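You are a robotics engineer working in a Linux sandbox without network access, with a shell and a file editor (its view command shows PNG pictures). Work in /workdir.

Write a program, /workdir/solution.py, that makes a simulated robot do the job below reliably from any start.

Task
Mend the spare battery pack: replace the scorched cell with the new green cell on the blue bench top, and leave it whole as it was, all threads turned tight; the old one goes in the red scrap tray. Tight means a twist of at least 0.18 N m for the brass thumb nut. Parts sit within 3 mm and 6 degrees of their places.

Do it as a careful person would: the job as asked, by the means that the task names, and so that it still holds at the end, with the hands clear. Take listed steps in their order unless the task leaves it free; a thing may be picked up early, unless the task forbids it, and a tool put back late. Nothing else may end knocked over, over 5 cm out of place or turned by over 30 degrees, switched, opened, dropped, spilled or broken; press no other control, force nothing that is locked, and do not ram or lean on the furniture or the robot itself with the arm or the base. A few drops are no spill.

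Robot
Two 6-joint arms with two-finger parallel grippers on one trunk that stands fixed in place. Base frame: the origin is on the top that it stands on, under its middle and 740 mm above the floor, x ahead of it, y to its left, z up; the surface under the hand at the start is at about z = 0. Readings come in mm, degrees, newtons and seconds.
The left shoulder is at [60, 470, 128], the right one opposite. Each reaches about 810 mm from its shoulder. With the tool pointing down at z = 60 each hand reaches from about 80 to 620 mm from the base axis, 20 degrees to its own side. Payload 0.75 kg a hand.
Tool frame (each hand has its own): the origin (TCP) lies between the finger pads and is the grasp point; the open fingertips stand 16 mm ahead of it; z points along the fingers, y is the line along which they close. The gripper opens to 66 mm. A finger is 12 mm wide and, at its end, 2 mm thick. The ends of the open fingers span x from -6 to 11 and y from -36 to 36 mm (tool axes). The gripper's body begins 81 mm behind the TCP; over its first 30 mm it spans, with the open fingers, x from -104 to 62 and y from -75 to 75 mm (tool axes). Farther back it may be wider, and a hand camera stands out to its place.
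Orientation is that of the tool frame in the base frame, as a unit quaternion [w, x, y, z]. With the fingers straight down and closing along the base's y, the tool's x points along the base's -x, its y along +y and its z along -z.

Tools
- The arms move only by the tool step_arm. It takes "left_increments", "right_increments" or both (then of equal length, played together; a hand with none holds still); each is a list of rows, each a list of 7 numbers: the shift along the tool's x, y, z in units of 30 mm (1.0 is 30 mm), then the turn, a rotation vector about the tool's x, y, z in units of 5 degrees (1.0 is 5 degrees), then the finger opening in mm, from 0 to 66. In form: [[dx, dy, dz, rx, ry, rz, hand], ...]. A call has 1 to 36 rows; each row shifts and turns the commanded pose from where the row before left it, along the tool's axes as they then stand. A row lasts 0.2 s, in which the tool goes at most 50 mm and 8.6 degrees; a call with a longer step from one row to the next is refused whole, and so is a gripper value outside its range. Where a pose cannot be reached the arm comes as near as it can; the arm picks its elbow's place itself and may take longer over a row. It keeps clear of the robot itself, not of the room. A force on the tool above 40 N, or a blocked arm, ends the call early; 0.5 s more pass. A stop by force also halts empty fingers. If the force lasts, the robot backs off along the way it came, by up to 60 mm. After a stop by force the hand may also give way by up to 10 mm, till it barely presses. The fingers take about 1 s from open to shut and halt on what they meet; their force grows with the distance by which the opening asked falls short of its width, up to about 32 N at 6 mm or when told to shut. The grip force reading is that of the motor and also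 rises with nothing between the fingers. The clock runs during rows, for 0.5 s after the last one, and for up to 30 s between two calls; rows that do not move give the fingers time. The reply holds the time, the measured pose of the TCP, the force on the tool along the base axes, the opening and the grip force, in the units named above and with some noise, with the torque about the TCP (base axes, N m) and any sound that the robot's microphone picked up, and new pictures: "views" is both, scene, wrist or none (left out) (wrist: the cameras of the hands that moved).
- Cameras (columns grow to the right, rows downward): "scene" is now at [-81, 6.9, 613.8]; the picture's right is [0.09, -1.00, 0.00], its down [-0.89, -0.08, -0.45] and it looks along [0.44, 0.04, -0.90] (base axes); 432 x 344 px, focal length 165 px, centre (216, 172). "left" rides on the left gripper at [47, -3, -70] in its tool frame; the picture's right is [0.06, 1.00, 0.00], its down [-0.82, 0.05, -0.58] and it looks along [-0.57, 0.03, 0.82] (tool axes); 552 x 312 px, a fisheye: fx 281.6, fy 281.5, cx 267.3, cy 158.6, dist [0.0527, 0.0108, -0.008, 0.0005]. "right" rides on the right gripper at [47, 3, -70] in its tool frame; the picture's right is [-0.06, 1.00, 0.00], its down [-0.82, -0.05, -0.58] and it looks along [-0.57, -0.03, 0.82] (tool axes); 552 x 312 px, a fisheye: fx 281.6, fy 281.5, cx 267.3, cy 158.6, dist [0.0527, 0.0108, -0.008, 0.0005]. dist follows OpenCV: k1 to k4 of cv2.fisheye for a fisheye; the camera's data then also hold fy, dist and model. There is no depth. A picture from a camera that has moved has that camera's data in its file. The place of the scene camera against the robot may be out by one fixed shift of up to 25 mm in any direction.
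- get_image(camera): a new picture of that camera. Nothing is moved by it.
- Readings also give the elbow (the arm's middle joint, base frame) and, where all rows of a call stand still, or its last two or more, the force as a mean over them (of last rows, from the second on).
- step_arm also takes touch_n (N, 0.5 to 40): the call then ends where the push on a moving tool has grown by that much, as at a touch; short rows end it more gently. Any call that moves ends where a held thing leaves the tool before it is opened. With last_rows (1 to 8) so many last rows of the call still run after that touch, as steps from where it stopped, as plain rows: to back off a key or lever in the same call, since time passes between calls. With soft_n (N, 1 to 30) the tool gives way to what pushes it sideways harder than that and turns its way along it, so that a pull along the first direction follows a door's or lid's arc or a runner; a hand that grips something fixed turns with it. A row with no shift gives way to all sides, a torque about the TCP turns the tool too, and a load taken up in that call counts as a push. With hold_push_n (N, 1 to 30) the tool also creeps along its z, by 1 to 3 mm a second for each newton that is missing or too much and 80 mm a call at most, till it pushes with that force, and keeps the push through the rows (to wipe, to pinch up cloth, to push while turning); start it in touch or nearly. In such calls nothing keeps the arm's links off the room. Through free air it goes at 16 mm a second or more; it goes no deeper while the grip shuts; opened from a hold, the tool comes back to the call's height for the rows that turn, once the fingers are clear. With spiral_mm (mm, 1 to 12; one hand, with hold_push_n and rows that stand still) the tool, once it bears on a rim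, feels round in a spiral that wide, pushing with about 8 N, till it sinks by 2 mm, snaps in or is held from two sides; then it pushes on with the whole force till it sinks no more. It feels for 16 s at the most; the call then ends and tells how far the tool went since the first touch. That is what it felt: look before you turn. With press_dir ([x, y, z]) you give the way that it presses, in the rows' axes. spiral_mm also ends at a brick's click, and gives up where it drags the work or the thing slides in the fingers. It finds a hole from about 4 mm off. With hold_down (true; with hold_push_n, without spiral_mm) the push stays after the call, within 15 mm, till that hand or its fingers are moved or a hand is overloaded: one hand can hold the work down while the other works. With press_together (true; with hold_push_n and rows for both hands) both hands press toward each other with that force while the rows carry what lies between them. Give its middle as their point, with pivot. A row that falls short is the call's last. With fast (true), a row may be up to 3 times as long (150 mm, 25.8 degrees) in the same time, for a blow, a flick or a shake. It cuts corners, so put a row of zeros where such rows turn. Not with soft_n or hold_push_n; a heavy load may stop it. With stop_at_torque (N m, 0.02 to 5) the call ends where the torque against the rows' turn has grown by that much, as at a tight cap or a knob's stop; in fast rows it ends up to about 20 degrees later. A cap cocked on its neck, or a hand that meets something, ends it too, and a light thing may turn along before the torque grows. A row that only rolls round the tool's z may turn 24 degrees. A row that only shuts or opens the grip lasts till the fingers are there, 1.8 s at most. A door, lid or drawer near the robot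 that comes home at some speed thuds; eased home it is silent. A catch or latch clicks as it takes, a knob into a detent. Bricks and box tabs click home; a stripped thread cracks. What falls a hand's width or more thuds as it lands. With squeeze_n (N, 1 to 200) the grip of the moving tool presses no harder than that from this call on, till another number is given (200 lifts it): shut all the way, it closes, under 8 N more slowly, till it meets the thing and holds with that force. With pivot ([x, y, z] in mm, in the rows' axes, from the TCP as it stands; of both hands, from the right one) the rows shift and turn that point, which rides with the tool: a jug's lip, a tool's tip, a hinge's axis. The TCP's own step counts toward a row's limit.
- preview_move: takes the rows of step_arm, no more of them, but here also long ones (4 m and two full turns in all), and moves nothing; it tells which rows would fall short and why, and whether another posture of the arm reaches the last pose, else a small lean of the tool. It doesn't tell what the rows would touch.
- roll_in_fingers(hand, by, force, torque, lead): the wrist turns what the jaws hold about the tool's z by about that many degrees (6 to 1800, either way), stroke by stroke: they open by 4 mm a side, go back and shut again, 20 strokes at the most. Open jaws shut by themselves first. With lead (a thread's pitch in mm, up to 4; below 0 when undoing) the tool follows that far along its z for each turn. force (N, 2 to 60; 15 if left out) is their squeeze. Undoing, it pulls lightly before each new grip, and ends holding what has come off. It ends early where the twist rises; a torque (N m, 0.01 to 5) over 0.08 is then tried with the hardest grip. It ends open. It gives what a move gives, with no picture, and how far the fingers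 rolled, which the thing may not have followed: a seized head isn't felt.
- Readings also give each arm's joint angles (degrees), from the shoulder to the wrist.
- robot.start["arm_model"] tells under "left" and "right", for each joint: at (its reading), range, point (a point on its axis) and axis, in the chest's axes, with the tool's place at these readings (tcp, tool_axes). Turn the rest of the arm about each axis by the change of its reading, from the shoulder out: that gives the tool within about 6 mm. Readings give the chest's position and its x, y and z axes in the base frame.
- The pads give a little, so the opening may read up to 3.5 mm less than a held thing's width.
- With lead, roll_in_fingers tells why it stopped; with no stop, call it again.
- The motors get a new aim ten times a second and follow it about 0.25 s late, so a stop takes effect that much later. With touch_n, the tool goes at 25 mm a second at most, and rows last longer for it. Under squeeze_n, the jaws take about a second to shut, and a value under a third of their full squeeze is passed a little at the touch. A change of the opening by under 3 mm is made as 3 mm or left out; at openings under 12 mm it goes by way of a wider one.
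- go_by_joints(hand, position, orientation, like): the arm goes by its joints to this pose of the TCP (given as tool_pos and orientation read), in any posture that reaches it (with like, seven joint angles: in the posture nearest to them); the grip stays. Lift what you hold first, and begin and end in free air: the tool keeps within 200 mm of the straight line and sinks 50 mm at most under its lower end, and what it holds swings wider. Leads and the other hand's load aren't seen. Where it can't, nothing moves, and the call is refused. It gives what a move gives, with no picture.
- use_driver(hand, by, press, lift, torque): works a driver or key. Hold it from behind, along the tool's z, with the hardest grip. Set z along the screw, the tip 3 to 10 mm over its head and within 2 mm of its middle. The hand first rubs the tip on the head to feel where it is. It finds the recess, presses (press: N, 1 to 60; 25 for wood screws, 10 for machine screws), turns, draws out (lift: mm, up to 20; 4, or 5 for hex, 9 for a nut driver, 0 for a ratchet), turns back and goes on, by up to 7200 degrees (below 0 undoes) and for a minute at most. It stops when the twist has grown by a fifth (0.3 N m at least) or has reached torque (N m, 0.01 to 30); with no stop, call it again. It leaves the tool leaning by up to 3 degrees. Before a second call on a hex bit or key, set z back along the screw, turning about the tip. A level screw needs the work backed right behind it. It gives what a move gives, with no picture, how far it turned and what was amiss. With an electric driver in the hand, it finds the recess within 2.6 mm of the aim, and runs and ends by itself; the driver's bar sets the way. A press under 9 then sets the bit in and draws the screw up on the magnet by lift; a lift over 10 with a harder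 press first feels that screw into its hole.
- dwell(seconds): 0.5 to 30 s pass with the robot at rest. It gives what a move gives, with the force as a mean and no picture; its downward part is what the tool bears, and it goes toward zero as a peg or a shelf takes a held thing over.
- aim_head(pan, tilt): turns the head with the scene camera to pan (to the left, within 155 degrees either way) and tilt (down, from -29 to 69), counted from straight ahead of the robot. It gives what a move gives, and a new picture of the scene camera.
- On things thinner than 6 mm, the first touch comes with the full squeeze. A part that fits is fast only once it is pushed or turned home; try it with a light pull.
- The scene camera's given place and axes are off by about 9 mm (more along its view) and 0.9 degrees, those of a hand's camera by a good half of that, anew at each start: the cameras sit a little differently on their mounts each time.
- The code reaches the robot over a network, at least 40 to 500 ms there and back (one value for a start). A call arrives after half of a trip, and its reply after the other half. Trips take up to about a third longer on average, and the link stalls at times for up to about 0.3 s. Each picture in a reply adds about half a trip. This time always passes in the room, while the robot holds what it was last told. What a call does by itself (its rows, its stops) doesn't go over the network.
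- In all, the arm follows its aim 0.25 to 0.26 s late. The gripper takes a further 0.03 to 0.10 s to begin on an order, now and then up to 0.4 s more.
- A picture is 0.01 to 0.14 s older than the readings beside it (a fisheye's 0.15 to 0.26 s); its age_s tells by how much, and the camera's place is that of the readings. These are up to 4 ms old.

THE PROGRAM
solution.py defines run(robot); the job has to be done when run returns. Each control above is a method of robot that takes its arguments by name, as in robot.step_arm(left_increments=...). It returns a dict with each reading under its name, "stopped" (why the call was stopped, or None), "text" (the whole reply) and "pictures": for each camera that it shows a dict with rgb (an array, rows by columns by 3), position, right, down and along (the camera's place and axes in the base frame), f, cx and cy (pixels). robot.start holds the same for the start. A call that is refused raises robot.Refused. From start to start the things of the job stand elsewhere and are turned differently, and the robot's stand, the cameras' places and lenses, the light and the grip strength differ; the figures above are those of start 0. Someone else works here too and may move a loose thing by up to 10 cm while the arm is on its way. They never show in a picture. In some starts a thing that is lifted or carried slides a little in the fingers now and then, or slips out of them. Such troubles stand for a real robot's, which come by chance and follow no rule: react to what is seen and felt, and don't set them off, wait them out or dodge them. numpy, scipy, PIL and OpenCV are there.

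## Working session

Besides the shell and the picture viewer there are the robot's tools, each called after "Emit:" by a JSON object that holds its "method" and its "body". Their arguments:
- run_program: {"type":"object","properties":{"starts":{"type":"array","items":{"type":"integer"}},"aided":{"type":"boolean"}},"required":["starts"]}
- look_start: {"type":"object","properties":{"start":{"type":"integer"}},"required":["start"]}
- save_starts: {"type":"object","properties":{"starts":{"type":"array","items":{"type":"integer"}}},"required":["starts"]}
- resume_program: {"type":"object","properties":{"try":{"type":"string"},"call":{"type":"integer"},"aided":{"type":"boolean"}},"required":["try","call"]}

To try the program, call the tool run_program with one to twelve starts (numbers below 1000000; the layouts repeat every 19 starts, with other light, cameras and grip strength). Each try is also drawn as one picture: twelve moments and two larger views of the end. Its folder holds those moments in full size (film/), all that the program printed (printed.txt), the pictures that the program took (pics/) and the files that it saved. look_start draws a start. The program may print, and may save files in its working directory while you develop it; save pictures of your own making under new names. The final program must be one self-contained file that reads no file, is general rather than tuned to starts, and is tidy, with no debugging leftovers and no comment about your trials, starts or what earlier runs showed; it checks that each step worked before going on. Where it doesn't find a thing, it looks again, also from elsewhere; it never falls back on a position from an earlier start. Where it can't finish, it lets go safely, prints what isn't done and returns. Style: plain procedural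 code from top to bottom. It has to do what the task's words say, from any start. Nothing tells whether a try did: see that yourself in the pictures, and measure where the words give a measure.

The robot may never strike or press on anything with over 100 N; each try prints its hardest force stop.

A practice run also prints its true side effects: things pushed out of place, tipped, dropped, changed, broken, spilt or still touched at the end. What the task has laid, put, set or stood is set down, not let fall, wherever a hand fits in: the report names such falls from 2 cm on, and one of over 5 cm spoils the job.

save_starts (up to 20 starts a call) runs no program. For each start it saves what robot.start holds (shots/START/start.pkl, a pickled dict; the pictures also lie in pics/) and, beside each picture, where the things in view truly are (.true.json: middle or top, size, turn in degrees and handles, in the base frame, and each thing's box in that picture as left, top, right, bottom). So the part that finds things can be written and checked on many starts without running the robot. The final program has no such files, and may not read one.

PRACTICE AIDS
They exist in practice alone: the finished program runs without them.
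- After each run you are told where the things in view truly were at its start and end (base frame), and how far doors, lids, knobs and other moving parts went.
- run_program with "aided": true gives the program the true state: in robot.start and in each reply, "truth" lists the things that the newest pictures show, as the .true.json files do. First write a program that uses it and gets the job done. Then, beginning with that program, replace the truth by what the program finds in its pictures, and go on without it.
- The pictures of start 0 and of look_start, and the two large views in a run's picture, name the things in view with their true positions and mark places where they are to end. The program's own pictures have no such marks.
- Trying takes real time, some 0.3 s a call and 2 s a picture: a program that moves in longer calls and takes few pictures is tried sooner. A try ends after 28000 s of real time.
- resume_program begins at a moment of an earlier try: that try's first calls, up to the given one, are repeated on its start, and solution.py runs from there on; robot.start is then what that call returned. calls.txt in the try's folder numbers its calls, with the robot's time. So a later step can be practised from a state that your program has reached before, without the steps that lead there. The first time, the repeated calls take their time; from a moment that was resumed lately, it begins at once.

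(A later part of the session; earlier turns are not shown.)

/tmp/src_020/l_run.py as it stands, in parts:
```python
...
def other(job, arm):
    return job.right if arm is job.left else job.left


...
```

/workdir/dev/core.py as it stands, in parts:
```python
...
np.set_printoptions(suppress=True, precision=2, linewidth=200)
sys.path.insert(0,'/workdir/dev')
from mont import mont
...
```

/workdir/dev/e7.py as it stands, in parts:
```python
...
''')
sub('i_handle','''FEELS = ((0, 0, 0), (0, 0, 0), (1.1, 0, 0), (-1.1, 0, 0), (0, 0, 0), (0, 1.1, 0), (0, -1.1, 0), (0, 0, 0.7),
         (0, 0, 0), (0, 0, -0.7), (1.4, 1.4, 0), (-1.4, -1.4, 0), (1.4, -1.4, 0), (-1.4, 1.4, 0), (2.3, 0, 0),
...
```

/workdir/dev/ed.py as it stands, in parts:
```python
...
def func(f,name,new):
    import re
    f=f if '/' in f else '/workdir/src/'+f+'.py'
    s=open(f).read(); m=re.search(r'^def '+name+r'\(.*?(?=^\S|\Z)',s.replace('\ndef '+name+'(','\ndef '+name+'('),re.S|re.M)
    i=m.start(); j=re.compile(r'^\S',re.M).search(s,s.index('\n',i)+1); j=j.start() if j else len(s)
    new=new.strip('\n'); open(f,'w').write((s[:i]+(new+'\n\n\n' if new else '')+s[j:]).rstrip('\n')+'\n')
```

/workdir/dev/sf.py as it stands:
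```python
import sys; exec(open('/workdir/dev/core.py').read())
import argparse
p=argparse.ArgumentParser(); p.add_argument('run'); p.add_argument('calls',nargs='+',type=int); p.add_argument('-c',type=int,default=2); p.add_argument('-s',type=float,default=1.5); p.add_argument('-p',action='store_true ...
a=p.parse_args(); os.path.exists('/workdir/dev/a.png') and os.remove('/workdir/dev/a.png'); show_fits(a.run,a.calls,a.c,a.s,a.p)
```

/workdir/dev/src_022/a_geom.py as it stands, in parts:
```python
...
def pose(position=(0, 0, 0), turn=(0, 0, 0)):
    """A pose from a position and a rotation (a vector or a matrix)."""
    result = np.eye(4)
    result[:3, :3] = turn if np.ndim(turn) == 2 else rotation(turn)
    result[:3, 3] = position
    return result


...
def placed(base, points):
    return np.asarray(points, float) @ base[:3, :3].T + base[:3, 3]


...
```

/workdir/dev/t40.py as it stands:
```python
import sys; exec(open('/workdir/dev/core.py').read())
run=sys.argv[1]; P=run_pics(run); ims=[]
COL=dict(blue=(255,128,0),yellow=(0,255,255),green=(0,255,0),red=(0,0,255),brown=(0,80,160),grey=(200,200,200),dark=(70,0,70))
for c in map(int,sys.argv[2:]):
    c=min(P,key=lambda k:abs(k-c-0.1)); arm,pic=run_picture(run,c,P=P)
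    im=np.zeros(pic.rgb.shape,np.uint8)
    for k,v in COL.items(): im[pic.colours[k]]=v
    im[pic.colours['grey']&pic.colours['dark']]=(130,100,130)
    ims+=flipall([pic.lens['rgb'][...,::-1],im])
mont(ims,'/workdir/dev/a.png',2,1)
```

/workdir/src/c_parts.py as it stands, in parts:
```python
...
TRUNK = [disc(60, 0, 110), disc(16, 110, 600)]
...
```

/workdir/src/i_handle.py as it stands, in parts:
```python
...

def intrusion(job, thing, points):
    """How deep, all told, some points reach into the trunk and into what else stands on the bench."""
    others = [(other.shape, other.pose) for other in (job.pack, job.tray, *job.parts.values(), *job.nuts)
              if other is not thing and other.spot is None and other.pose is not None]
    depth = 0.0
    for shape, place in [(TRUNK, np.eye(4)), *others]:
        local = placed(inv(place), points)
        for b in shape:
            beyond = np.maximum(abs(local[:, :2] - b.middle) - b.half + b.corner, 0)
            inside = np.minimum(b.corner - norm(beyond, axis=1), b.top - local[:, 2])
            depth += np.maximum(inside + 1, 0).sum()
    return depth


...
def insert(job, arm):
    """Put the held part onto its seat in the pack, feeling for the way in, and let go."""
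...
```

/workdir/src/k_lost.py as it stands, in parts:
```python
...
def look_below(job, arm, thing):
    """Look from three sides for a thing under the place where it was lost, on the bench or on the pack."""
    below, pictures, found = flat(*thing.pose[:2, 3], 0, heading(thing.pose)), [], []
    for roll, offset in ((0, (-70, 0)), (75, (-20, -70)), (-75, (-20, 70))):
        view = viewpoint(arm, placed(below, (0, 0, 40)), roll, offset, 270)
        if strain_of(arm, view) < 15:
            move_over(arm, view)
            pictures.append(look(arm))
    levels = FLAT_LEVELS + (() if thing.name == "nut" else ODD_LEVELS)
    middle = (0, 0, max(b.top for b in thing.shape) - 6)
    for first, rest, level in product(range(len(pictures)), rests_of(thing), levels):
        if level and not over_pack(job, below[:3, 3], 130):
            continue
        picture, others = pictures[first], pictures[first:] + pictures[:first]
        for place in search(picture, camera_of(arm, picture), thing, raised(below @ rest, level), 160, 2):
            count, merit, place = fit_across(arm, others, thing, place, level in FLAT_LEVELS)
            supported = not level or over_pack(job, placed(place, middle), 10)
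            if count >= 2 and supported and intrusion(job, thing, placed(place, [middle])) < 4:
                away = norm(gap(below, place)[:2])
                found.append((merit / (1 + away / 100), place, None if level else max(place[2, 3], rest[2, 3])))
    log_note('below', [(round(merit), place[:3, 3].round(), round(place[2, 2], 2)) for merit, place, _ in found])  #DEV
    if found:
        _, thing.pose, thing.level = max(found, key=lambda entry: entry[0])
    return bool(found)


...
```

```bash
cd /workdir && python3 - <<'E'
import sys; sys.path.insert(0,'/workdir/dev'); from ed import *
func('i_handle','intrusion','''
def depth_in(shape, place, points):
    """How deep, all told, some points lie in a shape at a pose."""
    local, depth = placed(inv(place), points), 0.0
    for b in shape:
        beyond = np.maximum(abs(local[:, :2] - b.middle) - b.half + b.corner, 0)
        inside = np.minimum(b.corner - norm(beyond, axis=1), b.top - local[:, 2])
        depth += np.maximum(inside + 1, 0).sum()
    return depth


def intrusion(job, thing, points):
    """How deep some points reach into the trunk and into what else stands on the bench."""
    return depth_in(TRUNK, np.eye(4), points) + sum(
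        depth_in(other.shape, other.pose, points) for other in (job.pack, job.tray, *job.parts.values(), *job.nuts)
        if other is not thing and other.spot is None and other.pose is not None)
''')
sub('k_lost','intrusion(job, thing, placed(place, [middle])) < 4','depth_in(job.pack.shape, job.pack.pose, placed(place, [middle])) < 4')
E
for s in 19 20 25 28 31 32 35 36 37; do echo "--- $s"; grep -v settle runs/022_start$s/log.txt | sed -n '/^== 7/,/^== 9/p' | grep -v "pack\|tray" | cut -c1-150; done | head -230
```

```text
--- 19
== 7 scrap the old cell call 235 t 568.7 cpu 92
  [246] l hold old cell w 31.0 [ 0.16  0.23  0.16 -0.09  0.06  0.01] 0.56/0.47/40 0.56/0.47/40 0.56/0.47/40
  [248] l hold old cell w 31.0 [-0.16  0.03 -0.17  0.06 -0.31  0.  ] 0.92/0.39/110
  [253] l hold old cell w 31.0 [-0.19 -0.2   0.19 -0.03  0.05 -0.01] 0.94/0.49/115
  [255] r old cell [202.   11.9 171.2] 90.2 d [ 1.33  5.77 -1.21 -1.29  0.33 -0.32] 0.71/0.53/57 0.71/0.53/58 0.59/0.58/39
  [257] r old cell [203.1  14.3 169.5] 90.2 d [ 1.02  2.35 -1.33  0.42 -0.62  0.64] 0.80/0.31/74
  [264] r hold old cell w 29.2 [-0.4  -0.72 -0.54  0.03 -0.55  0.04] 0.68/0.34/64 0.72/0.36/70 0.67/0.35/64
  [268] r hold old cell w 29.2 [ 0.45  0.19 -0.82 -0.01 -0.81  0.22] 0.76/0.97/80 0.75/0.95/81 0.75/0.95/81
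  [270] r hold old cell w 29.2 [ 0.12  0.14 -0.07 -0.   -0.19  0.18] 0.79/0.53/90
  [278] r NO old cell 0.41/0.71/20 0.40/0.74/18 0.37/0.61/14
== 8 fit the new cell call 278 t 650.2 cpu 104
  [281] r NO new cell 0.35/0.40/13 0.32/0.33/12 0.19/0.82/2
  [281] r NO new cell 0.35/0.40/13 0.21/0.48/3 0.16/0.66/2
  [283] r new cell [262.5 -76.6  22.1] -179.4 d  0.80/0.62/124 0.62/0.37/72 0.50/0.62/52
  [285] r new cell [262.  -77.2  22.3] -179.1 d [ 0.06 -0.83  0.25 -0.    0.34  0.26] 0.88/0.72/147 0.88/0.73/149 0.62/0.59/67
  [289] r new cell [260.9 -77.5  22.4] -179.0 d [-1.   -0.28  0.08 -0.    0.17  0.26] 0.77/0.82/108 0.76/0.82/107 0.36/0.54/22
  [291] r new cell [262.6 -76.9  21.7] -179.2 d [ 1.87  0.61 -0.73 -0.01  0.37 -0.38] 0.78/0.90/115 0.72/0.85/99 0.21/0.63/8
  [295] r hold new cell w 31.0 [ 0.6  -0.77 -1.01  0.07 -0.09 -0.46] 0.68/0.88/125 0.72/0.81/142 0.69/0.88/131
  [297] r hold new cell w 31.0 [ 0.53 -0.01 -0.26 -0.01 -0.13 -0.13] 0.75/0.83/156
  [301] r hold new cell w 31.0 [ 0.41 -0.01 -0.33  0.01  0.12  0.26] 0.71/0.68/141 0.71/0.68/141 0.71/0.68/141
  [303] l new cell [198.2  -2.8 171.8] 89.8 d [-2.11 -4.99  0.73  1.28  0.5  -0.53] 0.81/0.74/106 0.42/0.32/22 0.39/0.10/24
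  [305] l new cell [197.3  -2.4 171.9] 89.7 d [-0.29  0.34  0.36  0.02  0.12 -0.12] 0.81/0.67/107
  [311] l hold new cell w 31.0 [-1.32 -0.9  -0.04 -0.12 -0.2  -0.03] 0.86/0.79/145 0.86/0.79/147 0.86/0.79/147
  [314] l hold new cell w 31.0 [ 0.31  0.2   0.   -0.14  0.3  -0.  ] 0.86/0.73/152
  [316] l hold new cell w 31.0 [-0.2   0.02  0.02 -0.03 -0.18  0.  ] 0.88/0.75/158
  [323] l hold new cell w 31.0 [ 0.31 -0.16  0.05  0.18  0.32 -0.  ] 0.81/0.73/133
  [328] l hold new cell w 31.0 [ 0.48  0.06 -0.38 -0.06  0.36 -0.  ] 0.78/0.62/121
  [328] lag [ 0.55  0.42 -2.04]
  [330] l hold new cell w 31.0 [ 0.11 -0.01 -0.05 -0.01  0.09 -0.  ] 0.70/0.55/100 0.71/0.55/101 0.71/0.55/100
  [330] lag [ 0.5   0.1  -0.29]
  [333] l new cell [163.9  30.4  13.5] 84.2 d [-0.08 -0.42 -0.47  0.58 -0.06  0.12] 0.87/0.78/121
  [333] sits new cell [-0.11 -0.29 -0.53]
== 9 put back the spacer call 333 t 761.2 cpu 133
--- 20
== 7 scrap the old cell call 236 t 522.2 cpu 97
  [247] l hold old cell w 31.0 [-0.25 -0.21  0.22 -0.11 -0.19 -0.01] 0.68/0.55/58 0.70/0.55/61 0.70/0.55/61
  [249] l hold old cell w 31.0 [ 0.12 -0.06 -0.11 -0.02 -0.09 -0.  ] 0.90/0.49/104
  [254] l hold old cell w 31.0 [-0.23 -0.21  0.23  0.2  -0.06  0.  ] 0.85/0.47/96
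  [256] r old cell [199.8   7.9 171.4] 90.6 d [-0.77  0.98 -1.   -0.32  0.43 -0.43] 0.71/0.55/59 0.72/0.55/59 0.54/0.60/32
  [258] r NO old cell 0.66/0.35/51
  [259] l hold old cell w 31.0 [-0.02 -0.02  0.06  0.04  0.02  0.  ] 0.83/0.46/93
  [261] r old cell [199.4   9.  171.6] 90.7 d [-0.87  1.77 -0.94 -0.98  0.46 -0.46] 0.72/0.58/59 0.72/0.58/59 0.49/0.71/27
  [263] r NO old cell 0.64/0.37/48
  [264] l hold old cell w 31.0 [ 0.01 -0.    0.02  0.01  0.02  0.  ] 0.83/0.45/94
  [266] r old cell [198.7   8.6 172.2] 90.7 d [-1.    1.3  -0.71 -0.21  0.56 -0.55] 0.77/0.32/68 0.66/0.37/51 0.58/0.62/39
  [268] r NO old cell 0.66/0.37/50
  [269] l hold old cell w 31.0 [-0.02  0.02  0.04 -0.04  0.02 -0.  ] 0.83/0.46/93
  [271] r old cell [198.8  11.3 171. ] 90.7 d [-0.6   3.67 -2.17 -1.05  0.27 -0.27] 0.69/0.61/54 0.70/0.61/55 0.63/0.79/44
  [273] r old cell [197.8   8.4 172.5] 90.7 d [-0.52 -3.06  1.84  0.56  0.24 -0.26] 0.69/0.33/56
  [279] r hold old cell w 29.2 [ 0.4  -0.2  -3.58  0.02 -0.32  0.34] 0.83/0.28/86 0.62/0.31/49 0.61/0.32/49
  [283] r hold old cell w 29.2 [ 0.05 -0.4  -0.24  0.    0.25 -0.37] 0.80/0.92/85
  [285] r hold old cell w 29.0 [ 0.05 -0.18 -0.15  0.    0.09  0.19] 0.70/0.49/66 0.70/0.48/66 0.69/0.48/65
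  [292] r hold old cell w 28.9 [-0.08  0.08  0.22 -0.    0.12 -0.03] 0.78/0.89/81
  [294] r hold old cell w 28.9 [ 0.07 -0.12 -0.28  0.    0.1   0.18] 0.68/0.50/64 0.71/0.49/66 0.69/0.49/65
  [302] r NO old cell 0.62/0.39/45 0.41/0.74/19 0.33/0.81/15
== 8 fit the new cell call 302 t 621.7 cpu 113
  [305] r new cell [275.9 -80.6  21.6] -0.6 d  0.52/0.69/36 0.38/0.38/17 0.37/0.23/18
  [307] r new cell [268.2 -81.8  21. ] -109.8 d [-7.76 -0.96 -0.06  0.    0.04  0.21] 0.80/0.70/124 0.61/0.59/65 0.53/0.57/53
  [311] r new cell [267.7 -81.8  21.1] -18.3 d [ 0.2  -0.09  0.28 -0.   -0.34  0.24] 0.69/0.82/85 0.65/0.87/77 0.30/0.59/16
  [313] r new cell [267.4 -81.9  21.4] -3.4 d [-0.57 -0.07 -0.02 -0.   -0.84  0.06] 0.79/0.86/118 0.41/0.84/31 0.23/0.71/10
  [320] r new cell [267.8 -81.8  20.9] -2.3 d [ 0.18 -0.04 -0.48 -0.   -0.24 -0.02] 0.72/0.80/92 0.71/0.80/91 0.34/0.47/20
  [322] r new cell [267.9 -81.8  20.7] -3.0 d [-0.22 -0.13  0.27 -0.   -0.16  0.12] 0.82/0.85/129 0.66/0.91/83 0.28/0.57/13
  [327] r hold new cell w 31.0 [-0.12 -0.01 -0.71 -0.    0.19 -0.16] 0.74/0.76/152 0.74/0.80/158 0.74/0.80/157
  [329] r hold new cell w 31.0 [ 0.3  -0.04 -0.57  0.01  0.38 -0.09] 0.71/0.78/143 0.71/0.78/146 0.71/0.78/145
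  [333] r hold new cell w 31.0 [ 0.25  0.08 -0.34 -0.    0.38  0.08] 0.69/0.59/137 0.71/0.60/143 0.71/0.59/142
  [335] l new cell [200.2   4.7 171.3] 90.4 d [ 0.99  0.66 -0.52 -0.96 -0.14  0.15] 0.81/0.73/106 0.73/0.75/84 0.31/0.21/14
  [337] l new cell [199.9   4.8 171.8] 90.4 d [-0.55  0.08  0.49 -0.12  0.17 -0.18] 0.83/0.69/113
  [343] l hold new cell w 31.0 [-0.66 -0.8   0.33 -0.2   0.14 -0.04] 0.86/0.79/145 0.87/0.79/150 0.87/0.79/150
  [346] l hold new cell w 31.0 [ 0.3   0.11 -0.07 -0.21  0.36 -0.01] 0.89/0.77/164
  [348] l hold new cell w 31.0 [-0.1   0.04 -0.   -0.03 -0.08  0.  ] 0.91/0.77/170
  [355] l hold new cell w 31.0 [ 0.17  0.01 -0.03 -0.02  0.17 -0.  ] 0.81/0.76/133
  [358] l hold new cell w 31.0 [ 0.36 -0.09 -0.08  0.09  0.36 -0.  ] 0.79/0.72/126
  [358] lag [ 0.25  0.73 -1.5 ]
  [360] l hold new cell w 31.0 [ 0.26  0.03 -0.06 -0.04  0.21 -0.  ] 0.73/0.60/108 0.74/0.59/113 0.74/0.60/112
  [360] lag [ 0.5   0.21 -1.13]
  [363] l new cell [242.8 145.8  13.3] 49.5 d [ 0.15 -0.5  -0.66  0.31 -0.29 -0.  ] 0.81/0.77/106
  [363] sits new cell [ 0.15 -0.47 -0.72]
== 9 put back the spacer call 363 t 724.5 cpu 142
--- 25
== 7 scrap the old cell call 237 t 546.7 cpu 99
  [248] l hold old cell w 31.0 [-0.65  0.35 -0.03  0.05 -0.33  0.02] 0.55/0.48/38 0.55/0.48/38 0.55/0.48/38
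  [250] l hold old cell w 31.0 [ 0.35 -0.07 -0.27  0.1  -0.02  0.  ] 0.92/0.48/111
  [255] l hold old cell w 31.0 [-0.15 -0.    0.02  0.18 -0.04  0.01] 0.80/0.58/87
  [257] r old cell [200.4   5.3 171.1] 90.3 d [ 1.05  0.33 -1.72 -0.49  0.2  -0.2 ] 0.75/0.47/65 0.74/0.47/65 0.41/0.64/19
  [259] r NO old cell 0.60/0.31/44
  [260] l hold old cell w 31.0 [ 0.02  0.   -0.08  0.03 -0.04  0.  ] 0.83/0.54/94
  [262] r old cell [199.9   2.2 172.3] 90.4 d [ 1.3  -3.13  1.32 -1.06  0.17 -0.17] 0.66/0.50/53 0.67/0.50/53 0.44/0.51/21
  [265] r NO old cell 0.60/0.32/44
  [266] l hold old cell w 31.0 [-0.04  0.    0.03  0.   -0.01  0.  ] 0.85/0.54/97
  [268] r old cell [199.7   5.3 169.3] 90.5 d [ 1.32 -0.56 -0.4  -0.6   0.15 -0.15] 0.75/0.29/65 0.57/0.62/35 0.55/0.62/34
  [270] r NO old cell 0.57/0.31/42
  [271] l hold old cell w 31.0 [-0.    0.01  0.08 -0.04  0.06 -0.  ] 0.86/0.55/98
  [273] r old cell [199.6  15.6 167.2] 90.6 d [ 1.21  9.68 -1.86  1.03  0.37 -0.37] 0.77/0.83/67 0.72/0.54/59 0.72/0.54/59
  [275] r old cell [199.4   5.4 168. ] 90.5 d [-0.56 -9.48  1.15  1.16 -0.11  0.08] 0.70/0.32/56
  [276] l hold old cell w 31.0 [-0.02  0.01  0.05 -0.05  0.02 -0.  ] 0.86/0.52/99
  [278] r old cell [199.5   5.8 167.5] 90.6 d [ 1.27 -0.19 -0.84 -0.79  0.12 -0.11] 0.75/0.47/66 0.67/0.67/51 0.42/0.70/20
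  [280] r NO old cell 0.58/0.29/43
  [280] ! AGAIN the right hand does not get hold of the old cell
  [281] spot old cell [340. 440.] -135.0 52.81503385960492 39
  [284] l hold old cell w 31.0 [-0.21  0.05  0.54 -0.13  0.28 -0.  ] 0.99/0.30/124
  [286] STOP left stopped (left hand): the held thing left the tool; the commanded pose is now the measured one [1.9, 0.5, 2.2]
  [286] ! AGAIN the old cell slipped out of the left hand
  [294] below [(334, array([344., 443.,  -6.]), np.float64(1.0)), (124, array([346., 443.,  34.]), np.float64(1.0)), (111, array([302., 341.,  21.]), 
  [298] l old cell [341.8 443.8  -4.4] 104.9 d [-2.59  1.24  2.02 -0.12 -0.12 -0.06] 0.80/0.64/70 0.80/0.59/70 0.37/0.33/14
  [301] l old cell [342.9 443.6  -1.8] 105.0 d [-0.11 -0.21  1.26  0.08  0.28  0.05] 0.83/0.58/78 0.83/0.56/78 0.30/0.29/10
  [305] l hold old cell w 31.0 [ 0.07  0.3  -0.56 -0.14  0.19  0.01] 0.85/0.36/93
  [307] l hold old cell w 31.0 [-0.02  0.14 -0.25 -0.17 -0.23 -0.  ] 0.98/0.39/124
  [311] l hold old cell w 31.0 [ 0.18  0.12 -0.06 -0.12  0.15 -0.  ] 0.83/0.60/95
  [313] r old cell [199.2   9.7 164.6] 90.6 d [ 1.47 -0.07 -0.5  -0.48 -0.51  0.5 ] 0.77/0.35/68 0.53/0.45/31 0.48/0.61/25
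  [315] r old cell [199.4   7.8 165.8] 90.5 d [-0.   -1.81  1.33  2.49  0.05 -0.02] 0.67/0.22/52
  [321] r hold old cell w 29.3 [-0.83 -0.52 -0.4   0.03  0.29  0.1 ] 0.86/0.06/103
  [325] r hold old cell w 29.3 [ 0.09 -0.15 -0.33  0.    0.3  -0.11] 0.88/0.88/111
  [327] r hold old cell w 29.3 [ 0.19 -0.65 -0.39  0.02  0.17 -0.44] 0.77/0.43/84
  [335] r old cell [ 227.7 -234.5   19.1] 90.3 d [ 1.43 -0.38  1.26 -0.12  0.07 -0.07] 0.78/0.20/69 0.46/0.76/17 0.31/0.89/11
== 8 fit the new cell call 335 t 745.8 cpu 147
  [338] r new cell [166.1 -79.2  21.4] 0.2 d  0.83/0.82/120 0.55/0.68/50 0.51/0.67/40
  [340] r new cell [167.  -80.6  20.8] -155.7 d [ 1.16 -0.96  0.66 -0.    0.38  0.49] 0.83/0.73/132 0.83/0.73/131 0.57/0.54/63
  [344] r new cell [167.2 -81.2  21.6] -173.1 d [ 0.67 -0.56 -0.31  0.   -0.12  0.13] 0.83/0.82/132 0.83/0.82/133 0.33/0.60/19
  [346] r new cell [166.8 -80.6  22.2] -170.8 d [-0.75  0.54  0.89 -0.    0.05 -0.17] 0.77/0.85/113 0.38/0.79/28 0.36/0.65/23
  [350] r hold new cell w 31.0 [-0.52  0.02  0.38 -0.01 -0.48 -0.1 ] 0.71/0.76/144 0.70/0.75/143 0.70/0.75/143
  [352] r hold new cell w 31.0 [-0.21 -0.03  0.31 -0.   -0.24 -0.15] 0.77/0.70/174
  [356] r hold new cell w 31.0 [ 0.07 -0.04  0.04  0.01  0.08  0.12] 0.77/0.45/167
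  [358] l new cell [200.    3.2 168.7] 90.2 d [-0.31 -2.01 -3.14 -1.44  0.2  -0.19] 0.75/0.66/92 0.74/0.66/89 0.42/0.33/24
  [360] l new cell [198.3   5.4 170.3] 90.1 d [-1.43  2.27  1.85  0.27  0.32 -0.34] 0.79/0.66/102
  [366] l hold new cell w 31.0 [-1.49 -1.27 -1.13 -0.16 -0.25 -0.05] 0.85/0.71/135 0.84/0.71/138 0.84/0.71/138
  [369] l hold new cell w 31.0 [ 0.2   0.06 -0.27 -0.16  0.14 -0.01] 0.88/0.72/156
  [371] l hold new cell w 31.0 [-0.12  0.05  0.01 -0.03 -0.12  0.  ] 0.91/0.74/168
  [378] l hold new cell w 31.0 [ 0.27 -0.04  0.15  0.01  0.32 -0.  ] 0.83/0.73/139
  [381] l hold new cell w 31.0 [ 0.24 -0.   -0.3   0.01  0.14 -0.  ] 0.82/0.62/135
  [381] lag [-0.22  0.27 -0.57]
  [383] l hold new cell w 31.0 [ 0.25 -0.03 -0.08  0.02  0.23 -0.  ] 0.72/0.54/104 0.72/0.55/105 0.72/0.55/105
  [383] lag [ 0.    0.23 -0.18]
  [386] l new cell [217.3 239.   13.4] 68.5 d [ 0.19 -0.39 -0.5   0.6  -0.2  -0.03] 0.87/0.78/123
  [386] sits new cell [ 0.18 -0.32 -0.55]
== 9 put back the spacer call 386 t 833.4 cpu 167
--- 28
== 7 scrap the old cell call 260 t 569.1 cpu 110
  [271] l hold old cell w 31.0 [-0.05 -0.19 -0.25 -0.05 -0.04 -0.01] 0.51/0.46/33 0.52/0.46/34 0.51/0.46/33
  [273] l hold old cell w 31.0 [ 0.04  0.09 -0.3  -0.02 -0.27  0.  ] 0.82/0.52/88
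  [278] l hold old cell w 31.0 [-0.5  -0.07  0.62  0.02  0.19 -0.  ] 0.89/0.54/105
  [280] r old cell [195.9  11.  171.4] 90.1 d [-2.72  5.3  -0.95 -0.18 -0.11  0.11] 0.65/0.67/48 0.64/0.44/48 0.49/0.55/26
  [282] r old cell [195.9   9.  173.4] 90.0 d [-0.36 -1.95  2.05  0.89  0.27 -0.28] 0.59/0.68/40
  [288] r hold old cell w 29.8 [ 3.76 -0.54 -0.77  0.01  0.02 -0.45] 0.84/0.37/101 0.84/0.38/101 0.66/0.40/63
  [292] r hold old cell w 29.8 [ 0.01 -0.19 -0.46  0.01  0.38 -0.18] 0.85/0.86/112
  [294] r hold old cell w 29.8 [ 0.03  0.11 -0.22  0.    0.09  0.22] 0.79/0.50/97
  [302] r NO old cell 0.45/0.53/16 0.32/0.71/12 0.30/0.80/10
== 8 fit the new cell call 302 t 643.6 cpu 125
  [305] r new cell [ 64.2 -78.5  21.8] 179.7 d  0.85/0.34/76 0.66/0.44/47 0.41/-0.23/25
  [307] r new cell [ 64.8 -77.9  21.5] -118.9 d [ 0.27  0.76 -0.12 -0.   -0.1  -0.4 ] 0.80/0.89/113 0.80/0.89/113 0.54/0.78/60
  [311] r new cell [ 65.6 -76.9  20.6] -161.0 d [ 0.58  1.01 -0.77  0.    0.1   0.4 ] 0.64/0.86/65 0.66/0.91/69 0.27/0.69/14
  [314] r new cell [ 66.3 -77.   20.1] -161.6 d [0.59 0.29 0.07 0.   0.28 0.29] 0.65/0.91/78 0.61/0.91/68 0.31/0.80/15
  [319] r new cell [ 66.5 -77.   19.7] -168.6 d [ 0.15 -0.05 -0.39  0.    0.12 -0.11] 0.68/0.93/72 0.68/0.93/71 0.36/0.65/21
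  [321] r new cell [ 66.5 -77.4  19.9] -166.8 d [-0.01 -0.2   0.48  0.    0.11  0.3 ] 0.63/0.91/73 0.62/0.91/69 0.37/0.74/22
  [326] r new cell [ 66.1 -77.7  20. ] -175.0 d [-0.28 -0.56 -0.41  0.    0.16 -0.08] 0.72/0.90/90 0.72/0.90/90 0.31/0.70/16
  [328] r new cell [ 66.  -77.4  20.6] -174.2 d [-0.02  0.35  0.78 -0.    0.03 -0.08] 0.66/0.92/80 0.66/0.92/79 0.24/0.69/13
  [335] r new cell [ 66.2 -77.7  20.4] -177.9 d [ 0.15 -0.4  -0.6   0.    0.18  0.04] 0.72/0.90/90 0.72/0.90/90 0.37/0.70/22
  [337] r new cell [ 66.  -77.8  20.7] -176.2 d [-0.16 -0.04  0.5  -0.   -0.12  0.05] 0.67/0.92/82 0.66/0.92/80 0.29/0.69/15
  [344] r new cell [ 66.2 -78.4  19.9] -178.4 d [ 0.27 -0.62 -1.01  0.    0.13 -0.05] 0.70/0.91/88 0.70/0.91/87 0.37/0.75/23
  [346] r new cell [ 65.9 -78.3  20.4] -176.4 d [-0.28  0.2   0.81 -0.   -0.02 -0.  ] 0.69/0.92/85 0.67/0.92/80 0.32/0.71/17
  [350] r hold new cell w 33.5 [ 1.68 -0.88 -5.31  0.19  0.99  0.33] 0.67/0.93/126 0.67/0.95/124 0.56/0.95/87
  [352] r hold new cell w 30.8 [ 0.74 -1.39  0.33  0.17  0.39 -0.08] 0.71/0.93/137 0.71/0.93/137 0.71/0.93/137
  [356] r hold new cell w 30.8 [-0.01 -0.3   0.41  0.02 -0.32 -0.31] 0.73/0.58/151 0.74/0.58/153 0.73/0.58/152
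  [358] l new cell [203.9   4.6 171.3] 89.9 d [ 3.43 -0.02 -2.08  1.13  0.06 -0.05] 0.70/0.67/80 0.58/0.78/55 0.90/1.00/10
  [360] l new cell [204.7   3.8 170.8] 90.0 d [ 0.24 -1.07 -0.05 -0.85  1.51 -1.46] 0.59/0.71/55
  [367] l hold new cell w 30.8 [-1.71 -0.01 -4.87 -0.64 -2.31 -0.07] 0.79/0.63/120 0.79/0.63/118 0.79/0.63/118
  [370] l hold new cell w 30.8 [ 0.24  0.42 -0.1  -0.47  0.16 -0.03] 0.81/0.79/133
  [372] l hold new cell w 30.8 [-0.01 -0.02 -0.01  0.1   0.01  0.01] 0.81/0.78/132
  [379] l hold new cell w 30.8 [ 0.12 -0.05 -0.02  0.01  0.12 -0.01] 0.81/0.74/132
  [383] l hold new cell w 30.8 [ 0.16 -0.09 -0.36  0.06  0.07 -0.  ] 0.78/0.67/121
  [383] lag [-0.32  0.55 -1.26]
  [385] l hold new cell w 30.8 [ 0.26  0.05 -0.01 -0.05  0.27 -0.01] 0.75/0.66/115
  [385] lag [ 0.02  0.38 -0.03]
  [388] l new cell [116.8 131.9  14.2] -84.7 d [ 0.05  0.06 -0.01  0.5  -0.13 -0.03] 0.87/0.82/120
  [388] sits new cell [ 0.05  0.18 -0.03]
== 9 put back the spacer call 388 t 800.7 cpu 165
--- 31
== 7 scrap the old cell call 326 t 687.3 cpu 156
  [337] l hold old cell w 31.0 [ 0.2  -0.35  0.1   0.11  0.2  -0.01] 0.74/0.78/74 0.74/0.77/73 0.74/0.77/73
  [339] l hold old cell w 31.0 [-0.09  0.   -0.    0.1  -0.06  0.01] 0.87/0.48/104
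  [344] l hold old cell w 31.0 [-0.3   0.02  0.5  -0.2   0.08 -0.01] 0.87/0.68/105
  [346] r old cell [202.   10.1 171.2] 90.6 d [ 2.69  3.94  0.26 -0.11 -0.83  0.81] 0.72/0.34/59 0.72/0.34/60 0.61/0.52/42
  [348] r old cell [202.   10.8 170.5] 90.6 d [-0.12  0.54 -0.66  0.11  0.14 -0.13] 0.73/0.32/62
  [355] r hold old cell w 30.3 [ 0.21  0.37  0.49 -0.01  0.06  0.35] 0.83/0.26/95
  [359] r hold old cell w 30.3 [ 0.03  0.24  0.09 -0.01 -0.02  0.28] 0.80/0.92/88
  [361] r hold old cell w 30.3 [ 0.05  0.13  0.   -0.   -0.13  0.3 ] 0.81/0.47/92
  [369] r old cell [ 122.4 -227.6   19. ] 84.5 d [-0.01 -0.23  1.66 -0.01  0.    1.62] 0.76/0.17/68 0.47/0.77/24 0.36/0.88/15
== 8 fit the new cell call 369 t 766.7 cpu 169
  [372] r new cell [ 79.8 -85.7  22. ] -69.3 d  0.60/0.97/25 0.35/0.01/19 0.28/0.20/8
  [374] r new cell [ 62.4 -73.3  21.8] -71.5 d [ -18.62   12.63   -0.14    0.09   -0.06 -110.78] 0.81/0.86/117 0.56/0.75/56 0.45/0.60/35
  [378] r new cell [ 61.4 -74.6  22.4] -171.5 d [-0.75 -1.28  0.78 -0.    0.4   0.91] 0.79/0.76/107 0.78/0.82/107 0.31/0.59/19
  [380] r new cell [ 60.7 -74.1  23. ] 171.2 d [-0.1   0.18 -0.05 -0.    0.   -0.21] 0.75/0.88/107 0.39/1.00/26 0.42/0.60/33
  [385] r new cell [ 60.6 -74.2  23.2] 175.0 d [-0.12 -0.14  0.25 -0.    0.2   0.08] 0.81/0.78/112 0.81/0.78/112 0.33/0.51/20
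  [387] r new cell [ 60.4 -74.1  23.2] 169.9 d [ 0.01 -0.02 -0.25  0.   -0.14 -0.08] 0.78/0.88/115 0.78/0.88/115 0.43/0.62/34
  [392] r new cell [ 60.7 -74.4  23.2] 175.7 d [ 0.14 -0.12  0.26 -0.    0.05  0.09] 0.80/0.78/111 0.80/0.78/109 0.47/0.66/38
  [394] r new cell [ 60.8 -73.9  23.2] 169.1 d [ 0.16  0.29 -0.2   0.   -0.12 -0.14] 0.79/0.89/118 0.40/0.99/26 0.32/0.58/18
  [399] r new cell [ 60.7 -74.5  23.3] 176.1 d [-0.24 -0.44  0.29 -0.    0.17  0.33] 0.79/0.76/109 0.77/0.84/104 0.39/0.46/23
  [401] r new cell [ 60.6 -73.9  23.2] 169.8 d [ 0.05  0.45 -0.26  0.   -0.14 -0.24] 0.80/0.86/122 0.43/1.00/31 0.42/0.59/31
  [406] r new cell [ 60.9 -74.2  23.2] 176.8 d [ 0.22 -0.25  0.25 -0.    0.15  0.1 ] 0.79/0.76/106 0.79/0.76/107 0.35/0.46/24
  [408] r new cell [ 60.7 -74.   23.2] 171.7 d [-0.2   0.15 -0.21  0.   -0.13 -0.14] 0.79/0.85/121 0.80/0.85/121 0.46/0.63/39
  [413] r new cell [ 60.6 -74.3  23.4] 177.6 d [-0.06 -0.28  0.39 -0.    0.2   0.17] 0.81/0.77/112 0.81/0.77/111 0.48/0.51/34
  [415] r new cell [ 60.6 -73.8  23.3] 170.3 d [ 0.14  0.38 -0.34  0.   -0.19 -0.12] 0.79/0.87/118 0.71/0.92/92 0.48/0.66/41
  [417] STOP right stopped (right hand): the force on the tool passed its limit at 40 N (the readings are from after the stop); t [-0.8, -2.2, 4.6]
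  [418] ! AGAIN the hand does not get round the new cell
  [420] r new cell [ 60.8 -74.1  23.2] 178.0 d [ 0.07 -0.16  0.26 -0.    0.13  0.13] 0.77/0.77/97 0.78/0.77/99 0.44/0.46/27
  [423] r new cell [ 60.7 -74.   23.3] 172.2 d [ 0.01 -0.03 -0.21  0.   -0.17 -0.1 ] 0.79/0.87/118 0.42/0.99/31 0.42/0.74/31
  [428] r new cell [ 60.9 -74.   23. ] 176.6 d [ 0.05  0.1  -0.08  0.   -0.02 -0.09] 0.78/0.76/105 0.78/0.77/104 0.31/0.43/18
  [430] r new cell [ 60.8 -73.9  22.7] 178.1 d [-0.09  0.11 -0.24  0.   -0.05  0.  ] 0.77/0.88/112 0.76/0.88/112 0.42/0.60/32
  [432] STOP right stopped (right hand): the force on the tool passed its limit at 40 N (the readings are from after the stop); t [-1.6, -2.5, 4.2]
  [435] r new cell [ 60.7 -74.4  22.8] -176.1 d [-0.12 -0.38  0.39 -0.    0.22  0.08] 0.77/0.77/95 0.79/0.85/102 0.44/0.55/27
  [438] r new cell [ 60.6 -74.1  22.9] 177.5 d [ 0.09  0.15 -0.18  0.   -0.17 -0.12] 0.79/0.88/117 0.67/0.93/84 0.27/0.58/12
  [443] r new cell [ 60.9 -74.1  23. ] -178.1 d [ 0.13  0.01  0.25 -0.    0.05  0.09] 0.80/0.77/111 0.80/0.77/111 0.51/0.59/46
  [445] r new cell [ 60.8 -74.1  23.1] 176.9 d [-0.08 -0.07 -0.14  0.   -0.01 -0.06] 0.78/0.88/116 0.78/0.88/115 0.41/0.72/31
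  [450] r new cell [ 60.8 -74.4  23.3] -179.2 d [ 0.04 -0.21  0.4  -0.    0.25  0.27] 0.80/0.75/112 0.81/0.75/112 0.44/0.47/29
  [452] r new cell [ 60.7 -74.   23.2] 173.4 d [ 0.05  0.17 -0.39  0.   -0.3  -0.15] 0.76/0.88/109 0.76/0.88/109 0.39/0.77/26
  [457] r new cell [ 60.8 -74.5  23.2] -177.4 d [-0.05 -0.25  0.34 -0.    0.13  0.02] 0.82/0.77/117 0.81/0.77/114 0.49/0.45/36
  [459] r new cell [ 60.7 -74.   23.2] 176.5 d [-0.04  0.27 -0.21  0.   -0.07 -0.1 ] 0.79/0.87/119 0.47/0.63/40 0.40/1.00/27
  [462] ! AGAIN the hand does not get round the new cell
  [464] r new cell [ 60.7 -74.4  23.3] -178.4 d [-0.   -0.31  0.33 -0.    0.22  0.26] 0.83/0.78/117 0.83/0.78/118 0.42/0.52/29
  [466] r new cell [ 60.6 -74.   23.2] 176.3 d [ 0.04  0.26 -0.37  0.   -0.2  -0.25] 0.79/0.87/120 0.79/0.87/118 0.44/0.54/36
  [471] r new cell [ 60.7 -74.4  23.2] -176.2 d [-0.02 -0.21  0.34 -0.    0.14  0.14] 0.79/0.77/106 0.79/0.77/106 0.44/0.49/30
  [473] r new cell [ 60.7 -73.8  23.2] 178.3 d [ 0.11  0.39 -0.25  0.   -0.15 -0.26] 0.78/0.87/116 0.70/0.93/91 0.46/0.64/38
  [478] r new cell [ 61.  -74.1  23. ] -176.0 d [ 0.16 -0.12  0.09 -0.    0.04  0.21] 0.78/0.76/105 0.78/0.77/104 0.46/0.44/30
  [480] r new cell [ 60.7 -74.1  23. ] -177.3 d [-0.34 -0.06 -0.06  0.   -0.08 -0.21] 0.78/0.87/118 0.78/0.87/116 0.41/0.62/32
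  [485] r new cell [ 61.  -74.2  23.2] -176.2 d [ 0.37 -0.07  0.16 -0.    0.08  0.19] 0.78/0.76/104 0.78/0.76/105 0.48/0.56/41
  [487] r new cell [ 60.9 -73.9  23.1] -178.9 d [-0.15  0.16 -0.23  0.   -0.09 -0.12] 0.76/0.88/110 0.76/0.88/109 0.44/0.62/35
  [492] r new cell [ 60.8 -74.3  23.2] -175.2 d [-0.12 -0.31  0.39 -0.    0.28  0.23] 0.79/0.77/108 0.79/0.77/107 0.38/0.47/22
  [494] r new cell [ 60.7 -73.9  23.2] 179.4 d [ 0.12  0.22 -0.3   0.   -0.23 -0.28] 0.78/0.87/115 0.66/0.92/81 0.29/0.47/14
  [496] STOP right stopped (right hand): the force on the tool passed its limit at 40 N (the readings are from after the stop); t [-0.5, -2.5, 3.5]
  [499] r new cell [ 60.8 -74.3  23.3] -175.1 d [-0.11 -0.21  0.37 -0.    0.2   0.16] 0.81/0.80/107 0.81/0.80/106 0.43/0.57/27
```

```bash
cd /workdir && python3 dev/sf.py 022_start25 257 259 313 315 321 335 -c 2 -s 1.6; cp dev/a.png dev/b.png; python3 dev/t40.py 022_start25 255 259 335 298
```

```text
(no output)
```

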